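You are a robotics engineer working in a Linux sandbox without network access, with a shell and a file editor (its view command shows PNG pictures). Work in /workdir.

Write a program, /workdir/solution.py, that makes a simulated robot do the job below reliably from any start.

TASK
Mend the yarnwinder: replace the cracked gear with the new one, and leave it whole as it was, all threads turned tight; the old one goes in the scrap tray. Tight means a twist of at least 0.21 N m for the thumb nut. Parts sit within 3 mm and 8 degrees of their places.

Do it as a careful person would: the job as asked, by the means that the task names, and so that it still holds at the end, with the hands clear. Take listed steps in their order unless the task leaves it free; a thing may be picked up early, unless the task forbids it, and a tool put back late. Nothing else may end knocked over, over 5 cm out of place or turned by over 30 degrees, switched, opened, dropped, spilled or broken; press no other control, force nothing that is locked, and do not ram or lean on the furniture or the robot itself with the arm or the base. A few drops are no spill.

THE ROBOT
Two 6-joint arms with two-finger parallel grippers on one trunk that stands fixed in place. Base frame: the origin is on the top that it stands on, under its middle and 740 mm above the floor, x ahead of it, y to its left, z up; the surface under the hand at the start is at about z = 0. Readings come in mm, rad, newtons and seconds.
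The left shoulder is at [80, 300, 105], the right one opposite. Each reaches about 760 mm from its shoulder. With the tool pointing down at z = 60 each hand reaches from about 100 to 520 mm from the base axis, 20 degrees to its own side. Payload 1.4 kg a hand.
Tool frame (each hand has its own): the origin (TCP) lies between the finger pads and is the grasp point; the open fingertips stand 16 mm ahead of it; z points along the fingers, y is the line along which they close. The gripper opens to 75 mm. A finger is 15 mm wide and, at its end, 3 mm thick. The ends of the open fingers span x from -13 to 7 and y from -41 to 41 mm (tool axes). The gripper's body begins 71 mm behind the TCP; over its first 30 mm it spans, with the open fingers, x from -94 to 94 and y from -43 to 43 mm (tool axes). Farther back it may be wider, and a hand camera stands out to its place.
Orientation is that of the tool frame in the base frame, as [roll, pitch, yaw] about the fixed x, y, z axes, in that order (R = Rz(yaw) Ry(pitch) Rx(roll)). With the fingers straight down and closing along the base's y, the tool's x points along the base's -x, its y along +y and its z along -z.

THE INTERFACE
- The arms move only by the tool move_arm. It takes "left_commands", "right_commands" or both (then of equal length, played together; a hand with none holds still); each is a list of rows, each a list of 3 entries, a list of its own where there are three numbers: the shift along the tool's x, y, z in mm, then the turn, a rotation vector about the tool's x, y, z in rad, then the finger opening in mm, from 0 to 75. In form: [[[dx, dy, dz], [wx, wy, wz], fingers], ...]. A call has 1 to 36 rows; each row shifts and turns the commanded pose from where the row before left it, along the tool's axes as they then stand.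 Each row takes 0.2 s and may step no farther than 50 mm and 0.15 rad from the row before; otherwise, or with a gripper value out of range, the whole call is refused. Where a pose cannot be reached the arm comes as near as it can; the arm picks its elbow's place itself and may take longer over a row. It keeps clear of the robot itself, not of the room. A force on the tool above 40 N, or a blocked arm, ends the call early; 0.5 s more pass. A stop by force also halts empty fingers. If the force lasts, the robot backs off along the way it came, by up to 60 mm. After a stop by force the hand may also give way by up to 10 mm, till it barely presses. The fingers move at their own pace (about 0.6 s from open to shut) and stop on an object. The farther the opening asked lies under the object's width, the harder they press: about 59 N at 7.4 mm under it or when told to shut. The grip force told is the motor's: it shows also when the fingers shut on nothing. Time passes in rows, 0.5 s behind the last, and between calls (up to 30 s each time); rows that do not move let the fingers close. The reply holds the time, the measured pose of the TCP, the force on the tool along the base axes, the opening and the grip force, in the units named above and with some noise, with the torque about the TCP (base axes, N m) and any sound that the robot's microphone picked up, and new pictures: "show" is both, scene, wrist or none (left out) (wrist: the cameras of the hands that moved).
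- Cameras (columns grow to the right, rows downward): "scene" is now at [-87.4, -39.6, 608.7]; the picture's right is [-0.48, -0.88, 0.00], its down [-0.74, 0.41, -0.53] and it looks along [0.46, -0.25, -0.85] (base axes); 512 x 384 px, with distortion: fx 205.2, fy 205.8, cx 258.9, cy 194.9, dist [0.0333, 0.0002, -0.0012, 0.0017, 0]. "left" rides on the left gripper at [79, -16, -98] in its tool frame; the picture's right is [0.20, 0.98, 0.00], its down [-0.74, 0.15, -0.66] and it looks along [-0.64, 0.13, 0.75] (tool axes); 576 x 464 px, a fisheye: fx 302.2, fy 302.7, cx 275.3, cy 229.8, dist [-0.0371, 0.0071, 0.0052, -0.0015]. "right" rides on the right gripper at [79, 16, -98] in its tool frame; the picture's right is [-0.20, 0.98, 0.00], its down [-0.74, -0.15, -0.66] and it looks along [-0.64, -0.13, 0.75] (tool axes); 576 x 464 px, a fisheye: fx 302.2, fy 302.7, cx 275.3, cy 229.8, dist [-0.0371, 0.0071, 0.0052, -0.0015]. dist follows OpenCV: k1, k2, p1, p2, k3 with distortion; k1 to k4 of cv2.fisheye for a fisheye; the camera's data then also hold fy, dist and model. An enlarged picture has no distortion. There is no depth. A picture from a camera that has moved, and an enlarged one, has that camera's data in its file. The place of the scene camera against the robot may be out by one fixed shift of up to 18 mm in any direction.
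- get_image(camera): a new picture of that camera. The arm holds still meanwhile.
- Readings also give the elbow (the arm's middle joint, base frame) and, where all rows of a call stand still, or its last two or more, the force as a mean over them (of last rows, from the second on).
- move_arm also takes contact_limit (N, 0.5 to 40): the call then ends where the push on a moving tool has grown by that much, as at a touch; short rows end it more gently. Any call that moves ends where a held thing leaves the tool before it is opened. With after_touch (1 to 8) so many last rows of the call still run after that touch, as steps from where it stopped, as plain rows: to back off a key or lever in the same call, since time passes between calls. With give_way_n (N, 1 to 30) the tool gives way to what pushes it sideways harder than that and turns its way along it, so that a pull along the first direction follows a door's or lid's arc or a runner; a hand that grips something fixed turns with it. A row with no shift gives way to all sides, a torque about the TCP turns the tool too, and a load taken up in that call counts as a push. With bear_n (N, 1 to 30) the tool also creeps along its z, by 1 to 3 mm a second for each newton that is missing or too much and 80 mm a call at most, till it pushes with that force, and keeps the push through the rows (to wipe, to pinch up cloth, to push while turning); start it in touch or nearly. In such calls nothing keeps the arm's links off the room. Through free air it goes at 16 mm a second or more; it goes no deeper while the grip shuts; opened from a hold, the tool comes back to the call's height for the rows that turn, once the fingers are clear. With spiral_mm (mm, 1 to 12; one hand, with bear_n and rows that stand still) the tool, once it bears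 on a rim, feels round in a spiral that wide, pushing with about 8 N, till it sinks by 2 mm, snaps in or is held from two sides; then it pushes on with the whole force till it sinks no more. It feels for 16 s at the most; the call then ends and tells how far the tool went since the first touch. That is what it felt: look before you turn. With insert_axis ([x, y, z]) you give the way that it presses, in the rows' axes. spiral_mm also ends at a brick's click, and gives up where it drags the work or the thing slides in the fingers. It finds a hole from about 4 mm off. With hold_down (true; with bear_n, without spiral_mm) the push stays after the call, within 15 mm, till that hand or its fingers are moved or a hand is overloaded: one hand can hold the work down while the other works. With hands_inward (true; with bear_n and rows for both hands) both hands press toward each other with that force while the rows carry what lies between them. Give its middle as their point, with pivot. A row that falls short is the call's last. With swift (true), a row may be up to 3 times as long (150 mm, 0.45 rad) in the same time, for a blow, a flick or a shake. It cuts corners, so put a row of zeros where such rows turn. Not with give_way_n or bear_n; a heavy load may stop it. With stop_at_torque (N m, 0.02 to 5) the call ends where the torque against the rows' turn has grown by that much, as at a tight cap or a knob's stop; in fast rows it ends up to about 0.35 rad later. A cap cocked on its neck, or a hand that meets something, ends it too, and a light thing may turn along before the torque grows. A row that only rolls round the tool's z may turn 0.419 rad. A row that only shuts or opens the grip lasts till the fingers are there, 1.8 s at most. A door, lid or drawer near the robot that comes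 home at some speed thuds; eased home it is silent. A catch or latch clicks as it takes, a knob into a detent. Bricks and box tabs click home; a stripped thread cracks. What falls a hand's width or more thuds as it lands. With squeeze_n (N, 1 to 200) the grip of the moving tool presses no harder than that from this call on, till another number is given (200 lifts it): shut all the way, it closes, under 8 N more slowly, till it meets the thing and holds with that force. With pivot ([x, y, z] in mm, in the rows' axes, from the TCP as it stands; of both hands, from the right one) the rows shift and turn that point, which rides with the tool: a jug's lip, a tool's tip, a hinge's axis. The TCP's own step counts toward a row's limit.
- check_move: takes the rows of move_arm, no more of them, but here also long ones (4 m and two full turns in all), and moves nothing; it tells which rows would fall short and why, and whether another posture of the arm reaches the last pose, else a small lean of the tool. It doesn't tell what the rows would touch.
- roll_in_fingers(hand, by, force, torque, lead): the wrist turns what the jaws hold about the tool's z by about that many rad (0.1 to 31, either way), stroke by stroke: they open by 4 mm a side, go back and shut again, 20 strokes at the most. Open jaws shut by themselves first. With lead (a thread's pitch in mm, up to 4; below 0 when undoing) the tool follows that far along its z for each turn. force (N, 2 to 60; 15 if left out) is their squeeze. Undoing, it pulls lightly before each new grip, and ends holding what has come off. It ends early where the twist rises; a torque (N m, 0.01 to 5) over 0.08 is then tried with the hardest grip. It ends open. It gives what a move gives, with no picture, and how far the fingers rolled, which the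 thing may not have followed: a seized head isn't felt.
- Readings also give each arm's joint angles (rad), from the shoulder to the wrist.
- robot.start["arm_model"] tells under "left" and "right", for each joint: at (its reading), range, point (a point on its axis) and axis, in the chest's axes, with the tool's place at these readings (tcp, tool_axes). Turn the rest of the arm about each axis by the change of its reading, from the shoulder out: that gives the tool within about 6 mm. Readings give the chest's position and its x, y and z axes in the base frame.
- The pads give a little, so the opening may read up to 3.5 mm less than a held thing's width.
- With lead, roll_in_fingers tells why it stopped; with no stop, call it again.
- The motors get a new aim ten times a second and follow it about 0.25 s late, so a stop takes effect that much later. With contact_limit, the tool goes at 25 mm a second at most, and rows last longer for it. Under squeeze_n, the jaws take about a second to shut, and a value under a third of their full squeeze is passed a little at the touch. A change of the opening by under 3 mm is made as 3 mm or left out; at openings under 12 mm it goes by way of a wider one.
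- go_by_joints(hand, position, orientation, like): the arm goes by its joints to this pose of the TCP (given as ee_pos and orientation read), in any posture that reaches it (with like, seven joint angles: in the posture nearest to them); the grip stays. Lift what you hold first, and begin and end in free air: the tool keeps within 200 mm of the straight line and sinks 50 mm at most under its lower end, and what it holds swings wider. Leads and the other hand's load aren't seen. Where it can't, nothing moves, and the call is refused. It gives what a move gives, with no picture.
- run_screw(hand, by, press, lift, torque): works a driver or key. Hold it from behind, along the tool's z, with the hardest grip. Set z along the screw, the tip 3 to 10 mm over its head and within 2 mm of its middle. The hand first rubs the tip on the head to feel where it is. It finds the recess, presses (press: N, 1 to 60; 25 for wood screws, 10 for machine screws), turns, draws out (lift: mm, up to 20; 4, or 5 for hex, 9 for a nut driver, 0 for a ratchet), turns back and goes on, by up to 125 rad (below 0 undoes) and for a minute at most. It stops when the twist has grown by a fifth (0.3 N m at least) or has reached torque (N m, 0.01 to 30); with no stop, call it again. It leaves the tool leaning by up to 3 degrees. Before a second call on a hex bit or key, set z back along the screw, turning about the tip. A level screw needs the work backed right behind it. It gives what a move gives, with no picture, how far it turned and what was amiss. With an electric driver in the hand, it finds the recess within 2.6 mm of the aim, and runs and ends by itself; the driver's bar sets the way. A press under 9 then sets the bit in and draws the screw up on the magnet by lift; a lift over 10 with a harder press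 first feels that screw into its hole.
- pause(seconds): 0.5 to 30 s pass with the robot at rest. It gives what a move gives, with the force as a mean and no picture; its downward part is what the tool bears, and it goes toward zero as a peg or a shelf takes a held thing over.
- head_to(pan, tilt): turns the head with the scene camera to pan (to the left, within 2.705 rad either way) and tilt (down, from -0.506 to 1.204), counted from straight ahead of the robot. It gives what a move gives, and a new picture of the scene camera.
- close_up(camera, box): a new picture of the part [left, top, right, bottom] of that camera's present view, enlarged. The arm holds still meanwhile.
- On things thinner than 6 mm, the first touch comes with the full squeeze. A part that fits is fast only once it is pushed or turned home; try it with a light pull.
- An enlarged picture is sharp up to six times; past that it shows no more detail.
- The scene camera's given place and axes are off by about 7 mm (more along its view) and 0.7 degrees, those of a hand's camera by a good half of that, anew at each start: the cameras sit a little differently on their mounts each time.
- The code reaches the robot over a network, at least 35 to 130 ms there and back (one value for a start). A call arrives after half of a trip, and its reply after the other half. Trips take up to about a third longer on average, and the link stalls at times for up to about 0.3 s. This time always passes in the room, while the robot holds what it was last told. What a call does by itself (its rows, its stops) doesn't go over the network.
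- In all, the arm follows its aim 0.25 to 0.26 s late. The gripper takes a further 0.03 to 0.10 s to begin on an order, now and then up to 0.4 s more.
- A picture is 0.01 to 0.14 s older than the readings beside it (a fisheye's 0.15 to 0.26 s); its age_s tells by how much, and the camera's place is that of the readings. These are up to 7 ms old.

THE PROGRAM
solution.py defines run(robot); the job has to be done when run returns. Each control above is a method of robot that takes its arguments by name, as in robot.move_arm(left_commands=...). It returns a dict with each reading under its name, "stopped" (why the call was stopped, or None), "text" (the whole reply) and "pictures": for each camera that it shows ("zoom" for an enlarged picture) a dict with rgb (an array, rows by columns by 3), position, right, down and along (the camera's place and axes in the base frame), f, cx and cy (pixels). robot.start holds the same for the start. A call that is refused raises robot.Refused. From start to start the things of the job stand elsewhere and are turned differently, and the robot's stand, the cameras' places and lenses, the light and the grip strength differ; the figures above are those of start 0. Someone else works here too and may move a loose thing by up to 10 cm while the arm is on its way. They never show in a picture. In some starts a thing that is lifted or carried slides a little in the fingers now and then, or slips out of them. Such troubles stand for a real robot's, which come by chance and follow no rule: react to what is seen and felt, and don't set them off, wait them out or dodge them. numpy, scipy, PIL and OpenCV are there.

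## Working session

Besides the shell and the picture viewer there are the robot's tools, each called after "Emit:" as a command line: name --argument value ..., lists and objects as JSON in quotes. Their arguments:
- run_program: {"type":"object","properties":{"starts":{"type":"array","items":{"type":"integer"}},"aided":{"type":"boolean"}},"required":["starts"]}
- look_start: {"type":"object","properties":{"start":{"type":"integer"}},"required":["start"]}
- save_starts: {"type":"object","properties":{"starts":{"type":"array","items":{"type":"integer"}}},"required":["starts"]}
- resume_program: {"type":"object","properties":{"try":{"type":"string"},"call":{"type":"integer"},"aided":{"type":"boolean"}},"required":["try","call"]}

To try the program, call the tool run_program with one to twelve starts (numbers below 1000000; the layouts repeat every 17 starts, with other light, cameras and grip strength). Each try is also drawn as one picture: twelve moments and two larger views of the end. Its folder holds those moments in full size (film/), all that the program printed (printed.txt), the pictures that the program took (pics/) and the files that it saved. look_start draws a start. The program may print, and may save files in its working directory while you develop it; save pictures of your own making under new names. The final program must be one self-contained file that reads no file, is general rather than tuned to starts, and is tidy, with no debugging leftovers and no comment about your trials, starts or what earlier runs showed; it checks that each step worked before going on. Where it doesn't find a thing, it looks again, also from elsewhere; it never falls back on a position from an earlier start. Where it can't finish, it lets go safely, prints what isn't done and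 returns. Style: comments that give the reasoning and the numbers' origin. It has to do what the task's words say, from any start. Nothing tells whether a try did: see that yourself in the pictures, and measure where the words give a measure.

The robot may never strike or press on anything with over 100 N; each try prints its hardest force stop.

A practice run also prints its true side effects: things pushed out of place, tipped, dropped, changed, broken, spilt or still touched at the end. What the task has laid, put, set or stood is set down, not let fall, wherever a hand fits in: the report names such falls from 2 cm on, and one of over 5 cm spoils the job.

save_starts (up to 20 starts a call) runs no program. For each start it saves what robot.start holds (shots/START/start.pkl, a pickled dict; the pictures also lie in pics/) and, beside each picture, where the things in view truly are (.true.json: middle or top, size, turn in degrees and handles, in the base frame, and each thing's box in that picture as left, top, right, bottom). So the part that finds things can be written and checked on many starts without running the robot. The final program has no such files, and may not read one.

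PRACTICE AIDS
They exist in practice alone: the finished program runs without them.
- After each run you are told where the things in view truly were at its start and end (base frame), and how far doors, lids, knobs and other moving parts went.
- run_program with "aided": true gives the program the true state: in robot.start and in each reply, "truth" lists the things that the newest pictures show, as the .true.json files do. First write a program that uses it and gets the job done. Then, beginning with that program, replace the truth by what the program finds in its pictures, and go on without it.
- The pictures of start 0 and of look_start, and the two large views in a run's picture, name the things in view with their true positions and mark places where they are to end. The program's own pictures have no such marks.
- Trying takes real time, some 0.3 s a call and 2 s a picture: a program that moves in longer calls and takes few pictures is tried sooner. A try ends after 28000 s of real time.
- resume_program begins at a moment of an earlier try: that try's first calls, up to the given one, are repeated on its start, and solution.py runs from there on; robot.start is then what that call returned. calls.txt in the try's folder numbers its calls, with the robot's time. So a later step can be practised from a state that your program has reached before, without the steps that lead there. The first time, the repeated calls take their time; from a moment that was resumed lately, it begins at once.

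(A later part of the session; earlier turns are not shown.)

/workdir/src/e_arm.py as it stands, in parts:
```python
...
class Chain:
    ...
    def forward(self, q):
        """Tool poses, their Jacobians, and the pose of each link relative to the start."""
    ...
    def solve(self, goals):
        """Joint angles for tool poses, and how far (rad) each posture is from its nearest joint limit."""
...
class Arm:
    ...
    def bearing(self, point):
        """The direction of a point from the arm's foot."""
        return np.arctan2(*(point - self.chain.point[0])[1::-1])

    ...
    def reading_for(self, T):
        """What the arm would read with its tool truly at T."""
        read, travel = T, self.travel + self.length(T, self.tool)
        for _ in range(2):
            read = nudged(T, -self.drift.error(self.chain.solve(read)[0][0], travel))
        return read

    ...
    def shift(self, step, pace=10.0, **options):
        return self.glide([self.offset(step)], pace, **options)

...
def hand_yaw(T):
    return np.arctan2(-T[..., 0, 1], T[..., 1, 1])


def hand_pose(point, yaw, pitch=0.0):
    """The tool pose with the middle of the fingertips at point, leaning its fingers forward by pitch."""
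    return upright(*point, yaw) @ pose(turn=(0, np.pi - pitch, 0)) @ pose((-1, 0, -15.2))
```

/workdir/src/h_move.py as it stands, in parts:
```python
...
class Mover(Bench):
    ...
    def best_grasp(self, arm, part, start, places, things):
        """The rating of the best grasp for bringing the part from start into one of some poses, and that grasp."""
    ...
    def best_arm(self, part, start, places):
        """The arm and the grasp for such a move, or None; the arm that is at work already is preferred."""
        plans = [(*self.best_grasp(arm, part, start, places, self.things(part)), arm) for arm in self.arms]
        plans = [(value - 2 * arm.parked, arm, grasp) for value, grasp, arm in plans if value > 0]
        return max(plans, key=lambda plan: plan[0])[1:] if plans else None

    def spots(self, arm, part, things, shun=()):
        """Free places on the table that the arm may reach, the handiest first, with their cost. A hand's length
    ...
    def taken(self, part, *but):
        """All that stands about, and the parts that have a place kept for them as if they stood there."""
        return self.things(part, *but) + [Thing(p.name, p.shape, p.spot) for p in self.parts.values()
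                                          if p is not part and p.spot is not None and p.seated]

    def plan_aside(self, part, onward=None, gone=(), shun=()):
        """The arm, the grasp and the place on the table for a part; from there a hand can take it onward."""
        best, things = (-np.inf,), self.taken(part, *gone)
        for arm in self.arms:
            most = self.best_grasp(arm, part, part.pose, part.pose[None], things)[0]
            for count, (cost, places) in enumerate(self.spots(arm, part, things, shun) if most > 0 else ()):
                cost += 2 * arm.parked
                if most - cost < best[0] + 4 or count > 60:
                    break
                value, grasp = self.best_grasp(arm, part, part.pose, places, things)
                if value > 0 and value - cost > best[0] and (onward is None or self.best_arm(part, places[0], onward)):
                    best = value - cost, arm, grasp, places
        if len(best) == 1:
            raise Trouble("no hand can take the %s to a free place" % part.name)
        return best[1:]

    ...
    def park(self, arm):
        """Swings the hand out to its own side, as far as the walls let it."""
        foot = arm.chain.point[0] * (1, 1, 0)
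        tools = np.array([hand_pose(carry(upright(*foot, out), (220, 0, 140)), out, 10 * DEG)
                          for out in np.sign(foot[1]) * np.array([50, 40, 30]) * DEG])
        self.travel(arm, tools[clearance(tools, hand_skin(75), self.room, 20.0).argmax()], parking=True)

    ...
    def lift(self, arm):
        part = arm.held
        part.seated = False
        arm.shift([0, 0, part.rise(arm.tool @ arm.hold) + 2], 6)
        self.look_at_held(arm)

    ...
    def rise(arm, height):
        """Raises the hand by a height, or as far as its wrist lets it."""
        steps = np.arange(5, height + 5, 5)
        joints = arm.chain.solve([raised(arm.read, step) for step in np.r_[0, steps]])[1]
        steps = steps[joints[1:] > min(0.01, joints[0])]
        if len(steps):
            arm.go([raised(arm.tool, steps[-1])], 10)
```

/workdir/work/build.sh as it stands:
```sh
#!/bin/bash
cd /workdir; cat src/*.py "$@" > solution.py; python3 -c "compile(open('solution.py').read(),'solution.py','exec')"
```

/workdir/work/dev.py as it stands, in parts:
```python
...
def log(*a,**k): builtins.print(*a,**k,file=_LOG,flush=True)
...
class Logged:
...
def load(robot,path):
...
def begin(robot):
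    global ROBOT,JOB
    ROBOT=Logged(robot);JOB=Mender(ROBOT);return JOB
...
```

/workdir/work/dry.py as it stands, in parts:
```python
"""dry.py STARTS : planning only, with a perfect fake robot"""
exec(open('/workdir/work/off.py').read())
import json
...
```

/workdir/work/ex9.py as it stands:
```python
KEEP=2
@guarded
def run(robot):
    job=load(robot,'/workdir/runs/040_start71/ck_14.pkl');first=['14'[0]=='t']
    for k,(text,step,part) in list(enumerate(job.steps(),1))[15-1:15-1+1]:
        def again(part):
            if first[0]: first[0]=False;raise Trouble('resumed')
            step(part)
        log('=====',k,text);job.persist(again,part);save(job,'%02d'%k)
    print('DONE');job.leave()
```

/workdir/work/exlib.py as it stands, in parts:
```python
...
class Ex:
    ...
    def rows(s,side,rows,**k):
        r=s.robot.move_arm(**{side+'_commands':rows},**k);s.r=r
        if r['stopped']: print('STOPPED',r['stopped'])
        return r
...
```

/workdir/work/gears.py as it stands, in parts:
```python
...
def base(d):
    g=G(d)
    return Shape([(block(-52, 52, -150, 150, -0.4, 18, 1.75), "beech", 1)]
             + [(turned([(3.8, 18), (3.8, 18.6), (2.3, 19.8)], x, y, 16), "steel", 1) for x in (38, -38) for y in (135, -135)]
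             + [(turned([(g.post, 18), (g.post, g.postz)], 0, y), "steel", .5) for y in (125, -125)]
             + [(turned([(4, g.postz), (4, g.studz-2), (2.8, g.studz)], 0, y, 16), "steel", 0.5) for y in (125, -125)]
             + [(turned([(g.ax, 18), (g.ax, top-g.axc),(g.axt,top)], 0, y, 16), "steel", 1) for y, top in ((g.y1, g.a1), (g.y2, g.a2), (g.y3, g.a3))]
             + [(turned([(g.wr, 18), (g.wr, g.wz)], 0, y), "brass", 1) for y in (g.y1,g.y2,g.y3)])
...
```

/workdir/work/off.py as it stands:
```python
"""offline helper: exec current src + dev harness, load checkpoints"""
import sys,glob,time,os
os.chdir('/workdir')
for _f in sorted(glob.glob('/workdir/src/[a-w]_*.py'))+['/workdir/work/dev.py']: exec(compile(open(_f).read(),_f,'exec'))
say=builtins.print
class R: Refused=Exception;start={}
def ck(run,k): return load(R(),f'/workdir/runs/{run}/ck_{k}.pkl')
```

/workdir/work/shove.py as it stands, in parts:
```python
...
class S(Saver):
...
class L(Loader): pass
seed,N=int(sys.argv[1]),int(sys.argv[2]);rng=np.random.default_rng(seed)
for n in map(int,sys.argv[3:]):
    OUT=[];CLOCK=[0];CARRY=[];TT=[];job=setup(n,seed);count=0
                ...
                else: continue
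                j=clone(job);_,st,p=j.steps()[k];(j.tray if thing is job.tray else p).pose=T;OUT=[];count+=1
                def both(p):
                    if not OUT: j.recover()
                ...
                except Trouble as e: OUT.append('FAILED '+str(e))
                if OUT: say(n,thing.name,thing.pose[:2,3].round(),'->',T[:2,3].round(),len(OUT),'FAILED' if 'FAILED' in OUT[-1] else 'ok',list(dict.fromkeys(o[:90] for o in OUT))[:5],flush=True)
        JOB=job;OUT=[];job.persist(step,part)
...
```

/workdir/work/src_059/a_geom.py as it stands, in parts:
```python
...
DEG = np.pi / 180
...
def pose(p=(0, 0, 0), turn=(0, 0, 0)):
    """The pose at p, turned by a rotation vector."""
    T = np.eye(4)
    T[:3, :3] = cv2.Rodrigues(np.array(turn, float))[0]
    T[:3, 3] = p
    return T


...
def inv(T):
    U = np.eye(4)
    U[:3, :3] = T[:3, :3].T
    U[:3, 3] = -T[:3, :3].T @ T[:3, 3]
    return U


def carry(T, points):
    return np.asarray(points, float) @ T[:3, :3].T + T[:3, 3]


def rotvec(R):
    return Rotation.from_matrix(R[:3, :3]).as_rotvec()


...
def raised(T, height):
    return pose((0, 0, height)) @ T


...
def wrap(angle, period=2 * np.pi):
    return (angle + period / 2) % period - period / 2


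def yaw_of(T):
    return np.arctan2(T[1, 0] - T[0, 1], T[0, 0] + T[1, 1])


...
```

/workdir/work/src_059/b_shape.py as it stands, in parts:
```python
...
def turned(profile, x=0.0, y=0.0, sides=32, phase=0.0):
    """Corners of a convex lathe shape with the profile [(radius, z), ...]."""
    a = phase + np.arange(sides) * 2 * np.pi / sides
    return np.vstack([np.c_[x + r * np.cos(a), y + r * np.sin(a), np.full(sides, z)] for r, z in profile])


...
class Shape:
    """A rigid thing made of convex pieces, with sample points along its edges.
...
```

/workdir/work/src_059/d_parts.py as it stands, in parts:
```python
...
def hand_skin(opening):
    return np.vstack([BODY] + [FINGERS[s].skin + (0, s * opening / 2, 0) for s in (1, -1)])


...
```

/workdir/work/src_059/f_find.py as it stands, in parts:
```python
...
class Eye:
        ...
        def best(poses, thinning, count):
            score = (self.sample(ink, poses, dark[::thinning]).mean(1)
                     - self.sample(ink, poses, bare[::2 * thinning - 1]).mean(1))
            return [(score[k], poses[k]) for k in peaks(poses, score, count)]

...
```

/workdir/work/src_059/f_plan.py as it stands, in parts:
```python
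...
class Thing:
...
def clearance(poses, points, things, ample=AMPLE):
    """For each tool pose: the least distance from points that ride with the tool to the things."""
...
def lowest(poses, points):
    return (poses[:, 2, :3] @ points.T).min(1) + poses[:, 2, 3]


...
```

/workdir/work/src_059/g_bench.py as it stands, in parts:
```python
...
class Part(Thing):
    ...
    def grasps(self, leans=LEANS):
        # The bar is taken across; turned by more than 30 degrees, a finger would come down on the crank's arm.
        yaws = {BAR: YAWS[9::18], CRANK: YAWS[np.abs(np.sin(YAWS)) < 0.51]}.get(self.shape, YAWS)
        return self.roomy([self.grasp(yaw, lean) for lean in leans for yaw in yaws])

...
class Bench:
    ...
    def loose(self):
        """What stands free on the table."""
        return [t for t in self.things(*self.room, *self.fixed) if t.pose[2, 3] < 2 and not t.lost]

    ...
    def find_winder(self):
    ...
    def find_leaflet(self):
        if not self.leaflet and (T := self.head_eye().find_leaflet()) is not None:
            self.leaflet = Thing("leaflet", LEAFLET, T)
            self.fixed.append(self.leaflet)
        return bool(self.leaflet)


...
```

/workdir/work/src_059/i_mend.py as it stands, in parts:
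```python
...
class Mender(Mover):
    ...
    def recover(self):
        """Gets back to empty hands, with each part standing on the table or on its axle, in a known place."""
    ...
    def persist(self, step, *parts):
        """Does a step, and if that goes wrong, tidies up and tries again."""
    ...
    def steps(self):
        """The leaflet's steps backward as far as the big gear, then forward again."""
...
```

```bash
cd /workdir && cat src/d_parts.py; cat /tmp/sh1.txt | cut -c1-300 | tail -4
```

```text
# ---------------------------------------------------------------- the winder and the hand

def finger(side):
    """One finger in the tool frame, shut; sections (z, near x, far x, inner y, near and far outer y)."""
    sections = [(15.2, 6.6, -5, 0, 2.7, 2), (-10.3, 6.3, -27.4, 0.5, 7.4, 4), (-54.4, 6.6, -48, 4, 25.5, 10)]
    a, b, c = ([(near, side * inner, z), (far, side * inner, z), (near, side * thick, z), (far, side * thin, z)]
               for z, near, far, inner, thick, thin in sections)
    return Shape([(np.array(a + b), "finger", 1), (np.array(b + c), "finger", 0.5)], spacing=1.0)


FINGERS = {1: finger(1), -1: finger(-1)}
PALM = Shape([(block(-70, 14, -45, 45, -90, -48), "finger", 0)])
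# The body as the task gives it, the slab that carries the fingers, the camera, and the wrist on its roll axis.
BODY = np.vstack([skin(block(-94, 94, -43, 43, -101, -71), 14), skin(block(-85, 10, -43, 43, -71, -55), 10),
                  skin(block(60, 105, -40, 40, -135, -90), 20), skin(turned([(45, -100), (45, -230)], -44, 0, 12), 25)])


def hand_skin(opening):
    return np.vstack([BODY] + [FINGERS[s].skin + (0, s * opening / 2, 0) for s in (1, -1)])


def wheel(material, count, root, z, phase=0.0):
    """A gear wheel of module 3, 10 mm thick from z up. Its teeth are pointed at both ends."""
    full, end = [(-0.5, 2.2), (3.4, 1.9), (6.2, 0.75)], [(-0.5, 1.2), (3.4, 0.8), (6.1, 0.15)]
    sections = [(root + r, w, z + h) for outline, heights in ((full, (1.4, 8.6)), (end, (0, 10)))
                for r, w in outline for h in heights]
    disc = turned([(root, z), (root, z + 10)], sides=48)
    return [(piece, material, 1) for piece in [disc] + teeth(count, sections, phase)]


def shaft(material, radius, z):
    """A round hub from z up, and on it the hexagon of 16 mm that drives the crank or the cone."""
    return [(turned([(radius, z), (radius, 48.7), (radius - 1.2, 50)]), material, 1),
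            (turned([(9.24, 50), (9.24, 62), (7.5, 64)], sides=6, phase=30 * DEG), material, 0.5)]


def big_gear(material):
    return Shape(wheel(material, 24, 32.3, 0) + shaft(material, 12, 10),
                 bulk=[turned([(38.5, 0), (38.5, 10)]), turned([(12, 10), (12, 50)]), turned([(9.3, 50), (9.3, 64)])])


# Each part stands on its foot at z = 0. In the winder's frame the bar runs along y and the crank points along -x.
STUD_Y, GEAR_Y, PINION_Y = 125.0, 52.0, -45.4
PLATE = block(-52, 52, -150, 150, -0.4, 18, 1.75)
PINS = ([turned([(9, 18), (9, 56)], 0, y) for y in (STUD_Y, -STUD_Y)]
        + [turned([(3.9, foot), (3.9, top - 1.6), (2.9, top)], 0, y, 16)
           for y, foot, top in ((STUD_Y, 56, 86), (-STUD_Y, 56, 86), (GEAR_Y, 18, 94), (0, 18, 67.3))])
YARN_GUIDE = [turned([(1.5, 18), (1.5, 105)], 45, -86.7, 8),
              carry(pose((45, -86.7, 116), (0, 90 * DEG, 0)), turned([(11, -1.5), (11, 1.5)], sides=12))]
BASE = Shape([(PLATE, "beech", 1)]
             + [(turned([(3.8, 18), (3.8, 18.6), (2.3, 19.8)], x, y, 16), "steel", 1)
                for x in (38, -38) for y in (135, -135)]
             + [(turned([(9.1, 18), (9.1, 18.5)], 0, y), "brass", 0) for y in (GEAR_Y, 0)]
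             + [(piece, "steel", 0.3) for piece in PINS] + [(piece, "steel", 0) for piece in YARN_GUIDE],
             bulk=[PLATE] + PINS + YARN_GUIDE)
BAR = Shape([(block(-21, 21, -143, 143, 0, 11, 0.4), "walnut", 1)],
            [(0, y, r) for y, r in ((STUD_Y, 4.7), (GEAR_Y, 12.8), (0, 4.7), (PINION_Y, 11), (-STUD_Y, 4.7))])
FLUTE = [(r - bevel, w, z) for r, w in ((14.8, 0.4), (13.5, 2.7))
         for bevel, z in ((0.6, 5), (0, 5.6), (0, 14.4), (0.6, 15))]
NUT = Shape([(piece, "brass", 1) for piece in teeth(16, FLUTE)]
            + [(turned([(13.5, 5), (13.5, 15)]), "brass", 0), (turned([(9, 0), (9, 5)]), "brass", 0.5)],
            bulk=[turned([(9, 0), (9, 5)]), turned([(14.8, 5), (14.8, 15)])], spacing=1.2)
CONE = Shape([(turned([(40, 0), (40, 3.4)], sides=48), "green", 1),
              (turned([(20.5, 3.4), (14.5, 82.3), (12.5, 84.3)]), "green", 1)])
CAP = Shape([(turned([(10.9, 0), (10.9, 11.8), (8.4, 14.6)]), "black", 1)], spacing=1.2)
# These two have much the same outline however they lie; this is the height of that outline's middle.
STUBBY = {NUT: 10, CAP: 7.3}
CRANK = Shape([(turned([(15, 0), (15, 14)]), "red", 1), (block(-47.6, 0, -7.6, 7.6, 0, 7, 0.6), "red", 1),
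               (turned([(7.9, 7), (7.9, 37.5), (5, 42.4)], -40.3, 0, 24), "knob", 1)])
OLD_GEAR, NEW_GEAR = big_gear("ochre"), big_gear("orange")
DOUBLE = Shape(wheel("blue", 20, 26.2, 12)
               + [(turned([(9.8, 22), (9.8, 35)]), "blue", 1), (turned([(15, 0), (15, 12)]), "blue", 0)],
               bulk=[turned([(17.4, 0), (17.4, 12)]), turned([(32.4, 12), (32.4, 22)]),
                     turned([(9.8, 22), (9.8, 35)])])
PINION = Shape(wheel("black", 10, 11, 12, 18 * DEG) + shaft("black", 10.1, 0),
               bulk=[turned([(17.3, 12), (17.3, 22)]), turned([(10.1, 0), (10.1, 64)])])
TRAY_FLOOR = 4.0
# The tray is as grey as its own shadow, so its far edges often do not show.
POSTS = [turned([(6.5, 0), (7, 26), (5.5, 28)], x, y, 16) for x, y in ((-58, -68), (58, -68), (58, 68), (-58, 68))]
TRAY = Shape([(np.vstack([POSTS[k - 1], POSTS[k]]), "slate", 1) for k in range(4)]
             + [(block(-58, 58, -68, 68, 0, TRAY_FLOOR), "slate", 0)],
             bulk=[block(-65, 65, -75, 75, 0, TRAY_FLOOR)] + [block(x - 2, x + 2, -75, 75, 0, 28) for x in (-63, 63)]
             + [block(-65, 65, y - 2, y + 2, 0, 28) for y in (-73, 73)], plain=0.48)
LEAFLET = Shape([(block(0, 3, -210, 210, 0, 298), "table", 1)])
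LEAN = pose(turn=(0, 27.5 * DEG, 0))
# The winder is screwed to the table, so it tells where the table ends; walls and other furniture stand beyond that.
TABLE_TOP = Shape([(block(-380, 420, -670, 700, -100, 100), "table", 0)])
WALL = Shape([(block(0, 100, -900, 900, 0, 700), "table", 0)])
WALLS = [upright(420), upright(0, 770, 0, 90 * DEG), upright(0, -740, 0, -90 * DEG)]
STAND = Shape([(turned([(55, 0), (55, 600)], 10, 0, 12), "finger", 0)]
              + [(block(28, 100, y - 103, y + 103, 0, 8), "finger", 0) for y in (300, -300)]
              + [(turned([(55, 0), (55, 170)], 65, y, 12), "finger", 0) for y in (300, -300)])
10 scrap tray [ 263. -499.] -> [ 340. -461.] 1 ok ['Setback: there is no clear way for the right hand.']
10 bridge bar [152.  72.] -> [103. -11.] 13 FAILED ['Setback: no hand could reach the bridge bar where it lay.', 'FAILED a step has failed 12 times']
10 shoves 36
7 shoves 36
```

```bash
cd /workdir && mkdir -p /tmp/sh && python3 - <<'E'
p='work/shove.py';s=open(p).read()
s=s.replace("OUT=[];count+=1\n","OUT=[];count+=1;b0=io.BytesIO();S(b0).dump((k,j))\n")
s=s.replace("                if OUT: say(","                if OUT and 'FAILED' in OUT[-1]: open('/tmp/sh/%d_%d_%d.pkl'%(seed,n,count),'wb').write(b0.getvalue())\n                if OUT: say(")
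s=s.replace("seed,N=int(sys.argv[1])","#MAIN\nseed,N=int(sys.argv[1])")
open(p,'w').write(s)
E
(OMP_NUM_THREADS=1 timeout 575 python3 work/shove.py 1 4 10 7 11 > /tmp/sh1.txt 2>&1 &) ; OMP_NUM_THREADS=1 timeout 570 python3 work/shove.py 2 4 5 12 3 2 > /tmp/sh2.txt 2>&1; grep -h FAILED /tmp/sh1.txt /tmp/sh2.txt | cut -c1-200; ls /tmp/sh
```

```text
10 bridge bar [152.  72.] -> [103. -11.] 13 FAILED ['Setback: no hand could reach the bridge bar where it lay.', 'FAILED a step has failed 12 times']
11 axle cap [116.  84.] -> [32. 77.] 13 FAILED ['Setback: no hand could reach the axle cap where it lay.', 'FAILED a step has failed 12 times']
5 crank [128. -60.] -> [ 71. -67.] 13 FAILED ['Setback: no hand can take the crank to a free place.', 'FAILED a step has failed 12 times']
5 axle cap [128.  84.] -> [ 30. 100.] 13 FAILED ['Setback: no hand could reach the axle cap where it lay.', 'FAILED a step has failed 12 times']
2 crank [152. -96.] -> [ 63. -87.] 13 FAILED ['Setback: no hand can take the crank to a free place.', 'FAILED a step has failed 12 times']
1_10_13.pkl
2_2_26.pkl
2_5_26.pkl
2_5_29.pkl
```

```bash
cd /workdir && cat > work/shdbg.py <<'E'
import sys
exec(open('/workdir/work/shove.py').read().split('#MAIN')[0])
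OUT=[];CLOCK=[0];CARRY=[];TT=[];ROBOT=Logged(R())
def why(job,arm,part,tools,rise):
    things=job.things(part);pts=hand_skin(part.wide);rows=[]
    for T in tools:
        sw=abs(wrap(hand_yaw(T)-arm.bearing(T[:3,3])))/DEG
        if sw>150: continue
        q,r=arm.chain.solve([arm.reading_for(T),arm.reading_for(raised(T,rise))])
        c=[(min(clearance(T[None],pts[pts[:,2]<0],[t])[0]-2,clearance(T[None],pts[pts[:,2]>=0],[t])[0]+5),t.name) for t in things];c=min(c)
        rows.append((min(r.min()*200-8,c[0]-3),'yaw %.0f lean %.0f swing %.0f joints %s q %s clear %.0f %s'%(hand_yaw(T)/DEG,np.arccos(-T[2,2])/DEG,sw,r.round(2),q[0].round(2),*c)))
    for v,t in sorted(rows,reverse=True)[:5]: say('    ',arm.side,round(v),t)
if __name__=='__main__':
  for f in sys.argv[1:]:
    k,job=L(open(f,'rb')).load();JOB=job;_,st,part=job.steps()[k];say(f,part.name,part.pose[:3,3].round(),round(yaw_of(part.pose)/DEG),'winder',job.base.pose[:2,3].round(),[(t.name,t.pose[:2,3].round()) for t in job.loose()])
    for arm in job.arms: why(job,arm,part,part.pose@part.grasps(np.arange(-40,51,10)*DEG),part.rise(part.pose))
E
python3 work/shdbg.py /tmp/sh/*.pkl
```

```text
/tmp/sh/1_10_13.pkl bridge bar [103. -11.   0.] -23 winder [ 223. -129.] [('scrap tray', array([ 263., -499.])), ('yarn cone', array([ 224., -348.])), ('axle cap', array([224.,  72.])), ('crank', array([80., 96.])), ('left nut', array([236., 120.])), ('right nut', array([ 140., -504.])), ('bridge bar', array([103., -11.]))]
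     right -13 yaw 67 lean 10 swing 14 joints [0.39 0.24] q [1.36 0.49 1.71 1.15 1.53 0.18] clear -10 stand
     right -13 yaw 67 lean 20 swing 14 joints [0.19 0.05] q [1.35 0.66 1.52 1.35 1.5  0.16] clear -10 stand
     right -19 yaw 67 lean 0 swing 14 joints [0.59 0.43] q [1.38 0.33 1.91 0.95 1.56 0.2 ] clear -16 stand
     right -22 yaw 67 lean 30 swing 14 joints [0.2  0.32] q [ 1.46 -0.14  2.45  0.36  1.7   0.25] clear -19 stand
     right -23 yaw 67 lean 10 swing 14 joints [0.56 0.62] q [1.4  0.16 2.09 0.76 1.6  0.22] clear -20 stand
     left -13 yaw -113 lean 30 swing 31 joints [0.37 0.47] q [ 1.31  0.03  2.29  0.44  1.25 -0.53] clear -10 stand
     left -13 yaw -113 lean 20 swing 31 joints [0.53 0.64] q [ 1.37  0.15  2.12  0.63  1.36 -0.51] clear -10 stand
     left -15 yaw -113 lean 10 swing 31 joints [0.58 0.56] q [ 1.42  0.28  1.95  0.82  1.46 -0.47] clear -12 stand
     left -17 yaw -113 lean 0 swing 30 joints [0.44 0.39] q [ 1.46  0.43  1.77  1.    1.55 -0.44] clear -14 stand
     left -20 yaw -113 lean 10 swing 30 joints [0.29 0.2 ] q [ 1.5   0.58  1.58  1.2   1.62 -0.4 ] clear -17 stand
/tmp/sh/1_11_29.pkl axle cap [32. 77.  0.] -60 winder [217. -88.] [('scrap tray', array([ 257., -458.])), ('yarn cone', array([104., -84.])), ('axle cap', array([32., 77.]))]
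     right -21 yaw -170 lean 50 swing 97 joints [-0.07 -0.07] q [ 1.38  0.73  1.41  1.36  0.77 -2.13] clear -15 stand
     right -22 yaw -180 lean 50 swing 87 joints [0.16 0.16] q [ 1.37  0.61  1.58  1.13  0.71 -1.9 ] clear -19 stand
     right -22 yaw 20 lean 40 swing 73 joints [ 0.11 -0.01] q [1.32 0.96 1.15 1.42 1.01 0.82] clear -19 stand
     right -23 yaw 160 lean 20 swing 65 joints [0.26 0.17] q [ 1.87  0.77  1.29  1.23  1.84 -0.91] clear -20 stand
     right -23 yaw 160 lean 30 swing 67 joints [0.26 0.29] q [ 1.52  0.37  1.82  0.73  1.06 -1.25] clear -20 stand
     left -6 yaw -150 lean 50 swing 54 joints [0.03 0.15] q [ 1.2  -0.25  2.62  0.63  0.73 -1.37] clear -3 stand
     left -12 yaw -160 lean 50 swing 65 joints [0.15 0.23] q [ 1.2  -0.11  2.5   0.82  0.72 -1.65] clear -9 stand
     left -15 yaw -140 lean 40 swing 44 joints [0.01 0.14] q [ 1.36 -0.4   2.64  0.56  0.99 -1.  ] clear -12 stand
     left -17 yaw 30 lean 40 swing 125 joints [0.01 0.1 ] q [ 0.96 -0.04  2.65  0.65  0.9   1.42] clear -14 stand
     left -17 yaw -50 lean 50 swing 49 joints [-0.04  0.08] q [ 2.17 -0.36  2.7   0.51  2.42  1.13] clear -11 stand
/tmp/sh/2_2_26.pkl crank [ 63. -87.   0.] 0 winder [338. -87.] [('scrap tray', array([ 378., -457.])), ('yarn cone', array([ 332., -312.])), ('axle cap', array([152., -36.])), ('crank', array([ 63., -87.]))]
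     right 18 yaw 160 lean 50 swing 73 joints [0.16 0.21] q [ 1.12 -0.07  2.49  0.89  0.69 -1.8 ] clear 21 stand
     right 8 yaw 150 lean 40 swing 63 joints [0.08 0.21] q [ 1.25 -0.28  2.57  0.72  0.86 -1.37] clear 12 stand
     right 8 yaw -20 lean 40 swing 106 joints [0.16 0.17] q [0.91 0.13 2.5  0.79 0.9  1.12] clear 11 stand
     right 3 yaw 160 lean 40 swing 73 joints [0.17 0.23] q [ 1.25 -0.17  2.49  0.84  0.85 -1.6 ] clear 6 stand
     right 2 yaw 150 lean 50 swing 63 joints [0.05 0.16] q [ 1.12 -0.21  2.6   0.72  0.68 -1.54] clear 28 axle cap
     left 3 yaw -180 lean 50 swing 92 joints [0.14 0.12] q [ 1.3   0.66  1.54  1.28  0.73 -1.91] clear 6 axle cap
     left -1 yaw 30 lean 30 swing 118 joints [0.21 0.21] q [1.24 0.38 2.04 0.65 1.06 1.85] clear 2 stand
     left -1 yaw -150 lean 30 swing 61 joints [0.33 0.35] q [ 1.45  0.35  1.88  0.72  1.09 -1.05] clear 2 stand
     left -1 yaw -150 lean 40 swing 62 joints [0.36 0.38] q [ 1.37  0.32  1.97  0.62  0.92 -1.09] clear 2 stand
     left -1 yaw -10 lean 40 swing 78 joints [0.16 0.03] q [1.22 0.89 1.3  1.38 0.97 0.99] clear 5 stand
/tmp/sh/2_5_26.pkl crank [ 71. -67.   0.] 0 winder [316.  39.] [('scrap tray', array([ 356., -331.])), ('yarn cone', array([ 308., -180.])), ('axle cap', array([128.,  84.])), ('crank', array([ 71., -67.]))]
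     right 17 yaw 150 lean 50 swing 64 joints [0.13 0.23] q [ 0.96 -0.15  2.53  0.79  0.69 -1.66] clear 20 winder
     right 10 yaw -30 lean 40 swing 115 joints [0.11 0.18] q [0.74 0.05 2.54 0.74 0.89 1.21] clear 13 stand
     right 7 yaw 160 lean 50 swing 74 joints [0.15 0.15] q [ 0.97 -0.02  2.42  0.96  0.71 -1.91] clear 10 winder
     right 7 yaw 150 lean 40 swing 65 joints [0.14 0.26] q [ 1.09 -0.23  2.51  0.77  0.86 -1.48] clear 10 stand
     right 4 yaw -20 lean 40 swing 105 joints [0.24 0.24] q [0.78 0.17 2.42 0.85 0.93 1.05] clear 7 stand
     left -3 yaw -10 lean 40 swing 77 joints [0.2  0.08] q [1.22 0.87 1.28 1.33 1.05 0.87] clear 0 stand
     left -4 yaw 180 lean 50 swing 93 joints [0.02 0.02] q [ 1.3   0.64  1.51  1.25  0.81 -2.04] clear 4 stand
     left -5 yaw -170 lean 50 swing 83 joints [0.26 0.26] q [ 1.29  0.52  1.68  1.02  0.77 -1.8 ] clear -2 stand
     left -9 yaw -0 lean 40 swing 87 joints [0.34 0.26] q [1.19 0.75 1.48 1.15 1.   1.03] clear -6 stand
     left -10 yaw -160 lean 50 swing 73 joints [0.32 0.36] q [ 1.28  0.41  1.86  0.76  0.75 -1.54] clear -7 stand
/tmp/sh/2_5_29.pkl axle cap [ 30. 100.   0.] 90 winder [316.  39.] [('scrap tray', array([ 356., -331.])), ('yarn cone', array([ 308., -180.])), ('axle cap', array([ 30., 100.]))]
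     right -1 yaw 180 lean 50 swing 87 joints [0.17 0.17] q [ 1.33  0.6   1.58  1.17  0.71 -1.89] clear 2 stand
     right -1 yaw 170 lean 30 swing 77 joints [0.27 0.31] q [ 1.48  0.42  1.73  0.9   1.04 -1.45] clear 2 stand
     right -1 yaw 170 lean 30 swing 75 joints [0.23 0.1 ] q [ 1.91  0.81  1.29  1.31  2.   -0.97] clear 2 stand
     right -1 yaw 170 lean 50 swing 77 joints [0.29 0.32] q [ 1.33  0.48  1.76  0.91  0.69 -1.63] clear 2 stand
     right -1 yaw -10 lean 30 swing 103 joints [0.34 0.35] q [1.27 0.51 1.78 0.88 1.04 1.45] clear 2 stand
     left 6 yaw -160 lean 50 swing 64 joints [0.12 0.23] q [ 1.21 -0.19  2.54  0.77  0.76 -1.66] clear 9 stand
     left 5 yaw -40 lean 50 swing 60 joints [0.09 0.2 ] q [ 2.3  -0.23  2.57  0.73  2.5   1.55] clear 8 stand
     left 2 yaw -170 lean 50 swing 74 joints [0.16 0.16] q [ 1.22 -0.05  2.43  0.93  0.78 -1.9 ] clear 5 stand
     left 1 yaw -30 lean 50 swing 71 joints [0.2  0.25] q [ 2.29 -0.08  2.46  0.89  2.48  1.81] clear 4 stand
     left -1 yaw 170 lean 30 swing 93 joints [0.17 0.17] q [ 1.51 -0.09  2.32  0.98  1.13 -1.89] clear 2 stand
```

```bash
cd /workdir && grep -l check_move work/*.py; for f in $(grep -l check_move work/ex*.py); do echo "== $f"; cat $f; done; grep -l "body" runs/*/printed.txt runs/*/log.txt 2>/dev/null | head -20; find runs -name "*.pkl" | grep -v "ck_\|fit_" | head
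```

```text
work/final_046.py
work/final_052.py
runs/029_start34/printed.txt
runs/026_start24/log.txt
runs/029_start34/log.txt
runs/030_start34/log.txt
runs/033_start39/log.txt
runs/035_start65/log.txt
runs/037_start65/log.txt
runs/051_start122/log.txt
runs/056_start225/log.txt
runs/059_start282/log.txt
runs/015_start0/view_044.pkl
runs/015_start0/view_012.pkl
runs/015_start0/view_008.pkl
runs/015_start0/view_014.pkl
runs/015_start0/view_010.pkl
runs/015_start0/view_016.pkl
runs/014_start3/view_067.pkl
runs/014_start3/view_027.pkl
runs/014_start3/view_077.pkl
runs/014_start3/view_072.pkl
```

```bash
cd /workdir && grep -l check_move runs/*/solution.py | xargs grep -c "check_move(" | grep -v ":0"; ls runs/030_start34 runs/031* | head -30; d=$(grep -l "check_move(" runs/*/solution.py | tail -1); echo $d; sed -n '/check_move(/,$p' $d | tail -40; grep -B22 "check_move(" $d | tail -40
```

```text
runs/004_start5/solution.py:1
runs/027_start24/solution.py:1
runs/030_start34/solution.py:1
runs/036_start34/solution.py:1
runs/030_start34:
calls.txt
film
film.png
log.txt
map.pkl
pics
printed.txt
solution.py

runs/031_start34:
calls.txt
ck_t285.pkl
ck_t312.pkl
ck_t340.pkl
ck_t368.pkl
ck_t396.pkl
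ck_t424.pkl
ck_t461.pkl
ck_t469.pkl
ck_t477.pkl
ck_t479.pkl
ck_t480.pkl
film
film.png
fit_0001.pkl
fit_0002.pkl
fit_0003.pkl
fit_0004.pkl
fit_0005.pkl
runs/036_start34/solution.py
        try: r=robot.check_move(**{arm.side+'_commands':rows})
        except robot.Refused as e: log('refused',e);continue
        out.append((T,q[0],r['text'],arm.side))
    pickle.dump(out,open('map.pkl','wb'))
def run(robot):
    job=begin(robot);job.find_winder();job.find_leaflet()
    for arm in job.arms[::-1]: job.park(arm)
    out=[];rng=np.random.default_rng(0)
    while len(out)<900:
        arm=job.arms[len(out)>=550]
        if arm.side=='right':
            r,b=rng.uniform(72,145),rng.uniform(-70,70)*DEG
            p=np.array([60+r*np.cos(b),-300+r*np.sin(b),rng.choice([3,15,45])])
            yaw=arm.bearing(p)+rng.uniform(-55,55)*DEG;lean=rng.uniform(-55,15)*DEG
            T=hand_pose(p,yaw,lean);vias=[hand_pose((260,-330,130),0,20*DEG),pose((70*np.cos(b),70*np.sin(b),20))@T]
        else:
            r,b=rng.uniform(80,230),rng.uniform(0,90)*DEG
            p=np.array([60+r*np.cos(b),-300+r*np.sin(b),rng.choice([3,15,45])])
            yaw=arm.bearing(p)+rng.uniform(-60,60)*DEG;lean=rng.uniform(0,50)*DEG
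            T=hand_pose(p,yaw,lean);vias=[hand_pose((300,100,130),-0.6,20*DEG),pose((60,60,10))@T]
        q,room=arm.chain.solve(T)
        lim=np.minimum(q-arm.chain.range[:,0],arm.chain.range[:,1]-q)[0];lim[2]-=0.4
        if room[0]==-1 or lim.min()<0.04 or lowest(T[None],hand_skin(40))[0]<-5: continue
        rows=[];c=arm.command
        for G in vias+[T]:
            s=inv(c)@G;rows.append([s[:3,3].tolist(),rotvec(s).tolist(),40.0]);c=G
        try: r=robot.check_move(**{arm.side+'_commands':rows})
```

```bash
cd /workdir && cat > work/ex15.py <<'E'
def run(robot):
    job=begin(robot);job.find_winder();job.find_leaflet()
    for arm in job.arms[::-1]: job.park(arm)
    out=[];rng=np.random.default_rng(0)
    while len(out)<1600:
        arm=job.arms[len(out)%2];s=np.sign(arm.chain.point[0][1])
        r,b=rng.uniform(50,175),rng.uniform(-70,110)*DEG*s
        p=np.array([r*np.cos(b),r*np.sin(b),rng.choice([3,15,45,80])])
        yaw=arm.bearing(p)+rng.uniform(-115,115)*DEG;lean=rng.uniform(-30,55)*DEG
        T=hand_pose(p,yaw,lean);vias=[hand_pose((250,s*150,130),-s*0.7,20*DEG),pose((80*np.cos(b*0.6),80*np.sin(b*0.6),20))@T]
        q,room=arm.chain.solve(np.array([T,vias[1]]))
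        if room.min()<0.04 or lowest(T[None],hand_skin(40))[0]<-5: continue
        rows=[];c=arm.command
        for G in vias+[T]:
            st=inv(c)@G;rows.append([st[:3,3].tolist(),rotvec(st).tolist(),40.0]);c=G
        try: r=robot.check_move(**{arm.side+'_commands':rows})
        except robot.Refused as e: log('refused',e);continue
        out.append((T,q[0],r['text'],arm.side))
    pickle.dump(out,open('map.pkl','wb'))
E
work/build.sh work/dev.py work/ex15.py
```

```text
(no output)
```

Emit:
run_program --starts '[225]' --aided true

```text
start 225: the program ran to its end; ended at 86 s after 1605 calls; force stops 0; side effects: none; picture: runs/060_start225/film.png
truly, at the start (base frame, mm): new gear middle [317.0, 194.0, 32.0], turned -115.0 degrees; double gear middle [320.0, -30.0, 38.0], turned -90.0 degrees; bridge bar middle [320.0, -30.0, 62.0], turned -90.0 degrees; crank middle [303.0, 22.0, 91.0], turned -90.0 degrees; yarn cone middle [320.0, -75.0, 112.0], turned -90.0 degrees; thumb nut middle [320.0, 95.0, 74.0], turned -90.0 degrees; thumb nut middle [320.0, -155.0, 74.0], turned -90.0 degrees; axle cap middle [320.0, 22.0, 93.0], turned -90.0 degrees; cracked gear middle [320.0, 22.0, 52.0], turned -90.0 degrees; scrap top [360.0, -400.0, 4.0], turned -90.0 degrees; scrap tray middle [360.0, -400.0, 14.0], turned -90.0 degrees; leaflet middle [535.0, -52.0, 133.0], turned -81.0 degrees
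truly, at the end (base frame, mm): new gear middle [317.0, 194.0, 32.0], turned -115.0 degrees; double gear middle [320.0, -30.0, 38.0], turned -90.0 degrees; cone pinion middle [320.0, -75.0, 52.0], turned -90.0 degrees; bridge bar middle [320.0, -30.0, 62.0], turned -90.0 degrees; crank middle [303.0, 22.0, 91.0], turned -90.0 degrees; yarn cone middle [320.0, -75.0, 112.0], turned -90.0 degrees; thumb nut middle [320.0, 95.0, 74.0], turned -90.0 degrees; thumb nut middle [320.0, -155.0, 74.0], turned -90.0 degrees; axle cap middle [320.0, 22.0, 93.0], turned -90.0 degrees; cracked gear middle [320.0, 22.0, 52.0], turned -90.0 degrees; scrap top [360.0, -400.0, 4.0], turned -90.0 degrees; scrap tray middle [360.0, -400.0, 14.0], turned -90.0 degrees
```

```bash
cd /workdir && cat > /tmp/m.py <<'E'
exec(open('/workdir/work/off.py').read())
import re,collections
D=pickle.load(open('runs/060_start225/map.pkl','rb'))
say(collections.Counter(re.sub(r'[-\d.]+','#',d[2])[:200] for d in D).most_common(12))
say([d[2] for d in D if 'body' in d[2]][:3])
E
python3 /tmp/m.py
```

```text
[('every row is in reach', 756), ("left hand would fall short: row # (row #: the arm would meet the robot's body; short by # mm and # rad; no clear posture reaches the last pose from here; it does with the tool turned by [#, #, #] rad ", 201), ("right hand would fall short: row # (row #: the arm would meet the robot's body; short by # mm and # rad; no clear posture reaches the last pose from here; it does with the tool turned by [#, #, #] rad", 178), ("right hand would fall short: row # (row #: the arm would meet the robot's body; short by # mm and # rad; no clear posture reaches the last pose from here)", 171), ("left hand would fall short: row # (row #: the arm would meet the robot's body; short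 by # mm and # rad; no clear posture reaches the last pose from here)", 168), ("right hand would fall short: row #, # (row #: the arm would meet the robot's body; short by # mm and # rad; no clear posture reaches the last pose from here)", 32), ("right hand would fall short: row #, # (row #: the arm would meet the robot's body; short by # mm and # rad; no clear posture reaches the last pose from here; it does with the tool turned by [#, #, #] ", 27), ("left hand would fall short: row #, # (row #: the arm would meet the robot's body; short by # mm and # rad; no clear posture reaches the last pose from here)", 23), ("left hand would fall short: row #, # (row #: the arm would meet the robot's body; short by # mm and # rad; no clear posture reaches the last pose from here; it does with the tool turned by [#, #, #] r", 23), ("left hand would fall short: row #, # (row #: the arm would meet the robot's body; short by # mm and # rad; another posture of the arm reaches the last pose)", 7), ("right hand would fall short: row #, # (row #: the arm would meet the robot's body; short by # mm and # rad; another posture of the arm reaches the last pose)", 7), ("left hand would fall short: row # (row #: the arm would meet the robot's body; short by # mm and # rad; another posture of the arm reaches the last pose)", 5)]
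["right hand would fall short: row 2, 3 (row 2: the arm would meet the robot's body; short by 7.0 mm and 0.035 rad; no clear posture reaches the last pose from here; it does with the tool turned by [-0.227, 0.0, -0.122] rad about the base axes)", "right hand would fall short: row 3 (row 3: the arm would meet the robot's body; short by 67.0 mm and 0.0 rad; no clear posture reaches the last pose from here)", "left hand would fall short: row 3 (row 3: the arm would meet the robot's body; short by 17.0 mm and 0.0 rad; no clear posture reaches the last pose from here; it does with the tool turned by [-0.262, -0.052, 0.017] rad about the base axes)"]
```

```bash
cd /workdir && cat > /tmp/m.py <<'E'
exec(open('/workdir/work/off.py').read())
import re
from scipy.optimize import minimize
D=pickle.load(open('runs/060_start225/map.pkl','rb'))
D=[d for d in D if 'every row' in d[2] or 'short: row 3 (' in d[2]]
T=np.array([d[0] for d in D]);bad=np.array(['body' in d[2] for d in D]);short=np.array([float((re.findall(r'short by ([\d.]+) mm',d[2]) or [0])[0]) for d in D])
job=ck('059_start265','00');arms={a.side:a for a in job.arms}
W=np.array([carry(arms[d[3]].chain.forward(d[1][None])[2][4][0],arms[d[3]].chain.point[4]) for d in D])
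pts=hand_skin(40);st=[Thing('s',Shape([STAND_PIECE for STAND_PIECE in [(turned([(55,0),(55,600)],10,0,12),'finger',0)]]),np.eye(4))]
c=np.minimum(clearance(T,pts[pts[:,2]<0],st,80.)-2,clearance(T,pts[pts[:,2]>=0],st,80.)+5)
for lo in range(-30,80,10):
    k=(c>=lo)&(c<lo+10);say('model clearance',lo,k.sum(),'refused',bad[k].sum())
def margin(x,T=T,W=W):
    x0,ex,ey,h=x[:4];out=[]
    P=[carry_all(T,x[4+3*k:6+3*k]) for k in range((len(x)-5)//3)]+[W];R=list(x[6::3][:len(P)-1])+[x[-1]]
    for p,r in zip(P,R):
        a=np.maximum(0,np.abs(p-(x0,0,0))-(abs(ex),abs(ey),h));out.append(np.linalg.norm(a,axis=1)-r)
    return np.array(out)
def carry_all(T,c): return (T@np.array([c[0],0,c[1],1]))[:,:3]
def loss(x):
    m=margin(x).min(0);return np.logaddexp(0,np.where(bad,m,-m)/2).sum()
for x in ([0,0,0,600,-28,-55,110,82,-62,66,0,0,50,80],[0,20,20,100,-28,-55,110,82,-62,66,0,0,50,80],[0,0,50,68,-28,-55,115,82,-62,66,0,0,60,110]):
    r=minimize(loss,np.array(x,float),method='Powell');r=minimize(loss,r.x,method='BFGS');m=margin(r.x)
    say(round(r.fun),r.x.round(),'wrong',((m.min(0)<0)!=bad).sum(),'of',len(bad),'active',np.bincount(m.argmin(0)[np.abs(m.min(0))<10]))
E
python3 /tmp/m.py
```

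```text
model clearance -30 153 refused 59
model clearance -20 112 refused 27
model clearance -10 86 refused 7
model clearance 0 98 refused 5
model clearance 10 64 refused 1
model clearance 20 49 refused 1
model clearance 30 52 refused 1
model clearance 40 34 refused 1
model clearance 50 30 refused 0
model clearance 60 13 refused 0
model clearance 70 2 refused 0
1443 [-13.  16.   3. 600. -23. -86.  96. -27. -62.  66. -20. -55.  62.  30.] wrong 200 of 1480 active [258   0   0   4]
827 [ -41.   36.    0.   86.  -25.  -66.  111.   69. -130.   66.   -2.    2.   50.  109.] wrong 145 of 1480 active [252  28   0   6]
691 [ -11.   -0.   -0.   88.  -29.  -70.  115.   94. -153.   71.   87.  -38.   34.  110.] wrong 149 of 1480 active [237  25  26   5]
```

```bash
cd /workdir && python3 - <<'E'
p='src/h_move.py';s=open(p).read()
old='''                if most - cost < best[0] + 4 or count > 60:
'''
new='''                if most - cost < best[0] + 4 or count > (60 if len(best) > 1 else 400):
'''
assert old in s;s=s.replace(old,new);open(p,'w').write(s)
E
cat > work/shre.py <<'E'
import sys
exec(open('/workdir/work/shove.py').read().split('#MAIN')[0])
CLOCK=[0];CARRY=[];TT=[];ROBOT=Logged(R())
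for f in sys.argv[1:]:
    OUT=[];t0=time.time();k,j=L(open(f,'rb')).load();JOB=j;_,st,p=j.steps()[k]
    def both(p):
        if not OUT: j.recover()
        return st(p)
    try: j.persist(both,p)
    except Trouble as e: OUT.append('FAILED '+str(e))
    say(f,p.name,len(OUT),list(dict.fromkeys(OUT)),'%.0fs'%(time.time()-t0),flush=True)
E
OMP_NUM_THREADS=1 timeout 550 python3 work/shre.py /tmp/sh/2_2_26.pkl /tmp/sh/2_5_26.pkl
```

```text
/tmp/sh/2_2_26.pkl crank 0 [] 5s
/tmp/sh/2_5_26.pkl crank 13 ['Setback: no hand can take the crank to a free place.', 'FAILED a step has failed 12 times'] 5s
```

```bash
cd /workdir && cat > /tmp/d.py <<'E'
exec(open('/workdir/work/shove.py').read().split('#MAIN')[0])
CLOCK=[0];CARRY=[];TT=[];ROBOT=Logged(R());OUT=[]
k,j=L(open('/tmp/sh/2_5_26.pkl','rb')).load();JOB=j;_,st,p=j.steps()[k]
for a in j.arms:
    v,g=j.best_grasp(a,p,p.pose,p.pose[None],j.things(p));say(a.side,v,None if g is None else (hand_yaw(p.pose@g)/DEG,np.arccos(-g[2,2])/DEG))
say(j.best_arm(p,p.pose,p.pose[None]) is not None)
j.recover();say(OUT,p.pose[:3,3],[a.held for a in j.arms])
a=j.arms[0]
say(j.best_grasp(a,p,p.pose,p.pose[None],j.things(p))[0],j.best_grasp(a,p,p.pose,p.pose[None],j.taken(p))[0])
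for c,(cost,places) in zip(range(8),j.spots(a,p,j.taken(p))):
    say(round(cost,1),places[0][:2,3],yaw_of(places[0])/DEG,j.best_grasp(a,p,p.pose,places,j.taken(p))[0],j.best_arm(p,places[0],p.seat[None]) is not None)
E
python3 /tmp/d.py
```

```text
right 23.208127415052495 (np.float64(149.99998747535813), np.float64(40.000000000000014))
left -1.0 None
True
[] [ 70.63 -67.31   0.  ] [None, None]
23.208127415052495 -1.0
1.9 [140.  24.] 0.0 -1.0 False
2.1 [128. -60.] 0.0 -1.0 True
2.3 [128.  12.] 45.0 -1.0 True
2.3 [128. -24.] 22.500000000000004 -1.0 True
2.3 [140. -12.] 0.0 -1.0 False
2.4 [128.  24.] -45.0 -1.0 True
2.5 [140.  36.] 22.500000000000004 -1.0 False
2.6 [128.  12.] 67.5 -1.0 True
```

```bash
cd /workdir && python3 - <<'E'
p='src/h_move.py';s=open(p).read()
old='''        part = arm.held
        part.seated = False
        arm.shift([0, 0, part.rise(arm.tool @ arm.hold) + 2], 6)
'''
new='''        part = arm.held
        part.seated, part.spot = False, None
        arm.shift([0, 0, part.rise(arm.tool @ arm.hold) + 2], 6)
'''
assert old in s;s=s.replace(old,new)
old='''                                          if p is not part and p.spot is not None and p.seated]
'''
new='''                                          if p is not part and p.spot is not None]
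'''
assert old in s;s=s.replace(old,new)
open(p,'w').write(s)
E
grep -n "\.spot\b" src/*.py; rm /tmp/sh/*; 
(OMP_NUM_THREADS=1 python3 work/shove.py 3 5 10 7 11 0 1 8 13 4 > /tmp/sh1.txt 2>&1 &) ; (OMP_NUM_THREADS=1 python3 work/shove.py 4 5 5 12 3 2 9 15 16 6 > /tmp/sh2.txt 2>&1 &); sleep 570; cat /tmp/sh1.txt /tmp/sh2.txt | cut -c1-300
```

```text
src/g_bench.py:31:        self.squeeze, self.seated, self.scrapped, self.spot = squeeze, True, False, None
src/h_move.py:84:        return self.things(part, *but) + [Thing(p.name, p.shape, p.spot) for p in self.parts.values()
src/h_move.py:85:                                          if p is not part and p.spot is not None]
src/h_move.py:240:        part.seated, part.spot = False, None
src/i_mend.py:52:        bar.spot = self.plan_aside(bar, gone=self.seated(CONE, CAP, CRANK, NUT))[2][0]
10 shoves 45
7 bridge bar [ 260. -348.] -> [ 326. -287.] 1 ok ['Setback: there is no clear way for the right hand.']
7 left nut [80. 96.] -> [ 56. 156.] 2 ok ['Setback: there is no clear way for the right hand.']
7 left nut [80. 96.] -> [ 12. 168.] 1 ok ['Setback: there is no clear way for the right hand.']
7 shoves 45
11 bridge bar [332.  36.] -> [332. -63.] 1 ok ['Setback: there is no clear way for the right hand.']
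5 shoves 45
12 shoves 45
3 bridge bar [ 212. -132.] -> [ 242. -191.] 1 ok ['Setback: the bridge bar had to be drawn into the open.']
3 crank [140. -96.] -> [ 54. -79.] 13 FAILED ['Setback: no hand could reach the crank where it lay.', 'FAILED a step has failed 12 times']
3 shoves 45
2 shoves 45
9 bridge bar [200. -84.] -> [ 234. -148.] 1 ok ['Setback: the bridge bar had to be drawn into the open.']
9 shoves 45
```

```bash
cd /workdir && cat work/res.sh; sleep 420; cat /tmp/sh1.txt /tmp/sh2.txt | cut -c1-300 | grep -v "1 ok"; pgrep -f shove.py
```

```text
#!/bin/bash
# res.sh RUN CK STEPNO COUNT : builds a solution that resumes at a checkpoint (CK t### = begins with recover); STEPNO as in '===== N'
cat > /workdir/work/ex9.py <<P
KEEP=2
@guarded
def run(robot):
    job=load(robot,'/workdir/runs/$1/ck_$2.pkl');first=['$2'[0]=='t']
    for k,(text,step,part) in list(enumerate(job.steps(),1))[$3-1:$3-1+$4]:
        def again(part):
            if first[0]: first[0]=False;raise Trouble('resumed')
            step(part)
        log('=====',k,text);job.persist(again,part);save(job,'%02d'%k)
    print('DONE');job.leave()
P
/workdir/work/build.sh work/dev.py work/ex9.py
10 shoves 45
7 left nut [80. 96.] -> [ 56. 156.] 2 ok ['Setback: there is no clear way for the right hand.']
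7 shoves 45
11 crank [128.  24.] -> [66. 85.] 13 FAILED ['Setback: no hand could reach the crank where it lay.', 'FAILED a step has failed 12 times']
11 crank [128.  24.] -> [85. 55.] 13 FAILED ['Setback: no hand could reach the crank where it lay.', 'FAILED a step has failed 12 times']
11 shoves 45
0 crank [ 176. -168.] -> [ 169. -245.] 2 ok ['Setback: the crank had to be drawn into the open.']
0 shoves 45
1 shoves 45
8 shoves 45
5 shoves 45
12 shoves 45
3 crank [140. -96.] -> [ 54. -79.] 13 FAILED ['Setback: no hand could reach the crank where it lay.', 'FAILED a step has failed 12 times']
3 shoves 45
2 shoves 45
9 shoves 45
15 shoves 45
16 shoves 45
6 shoves 45
21885
```

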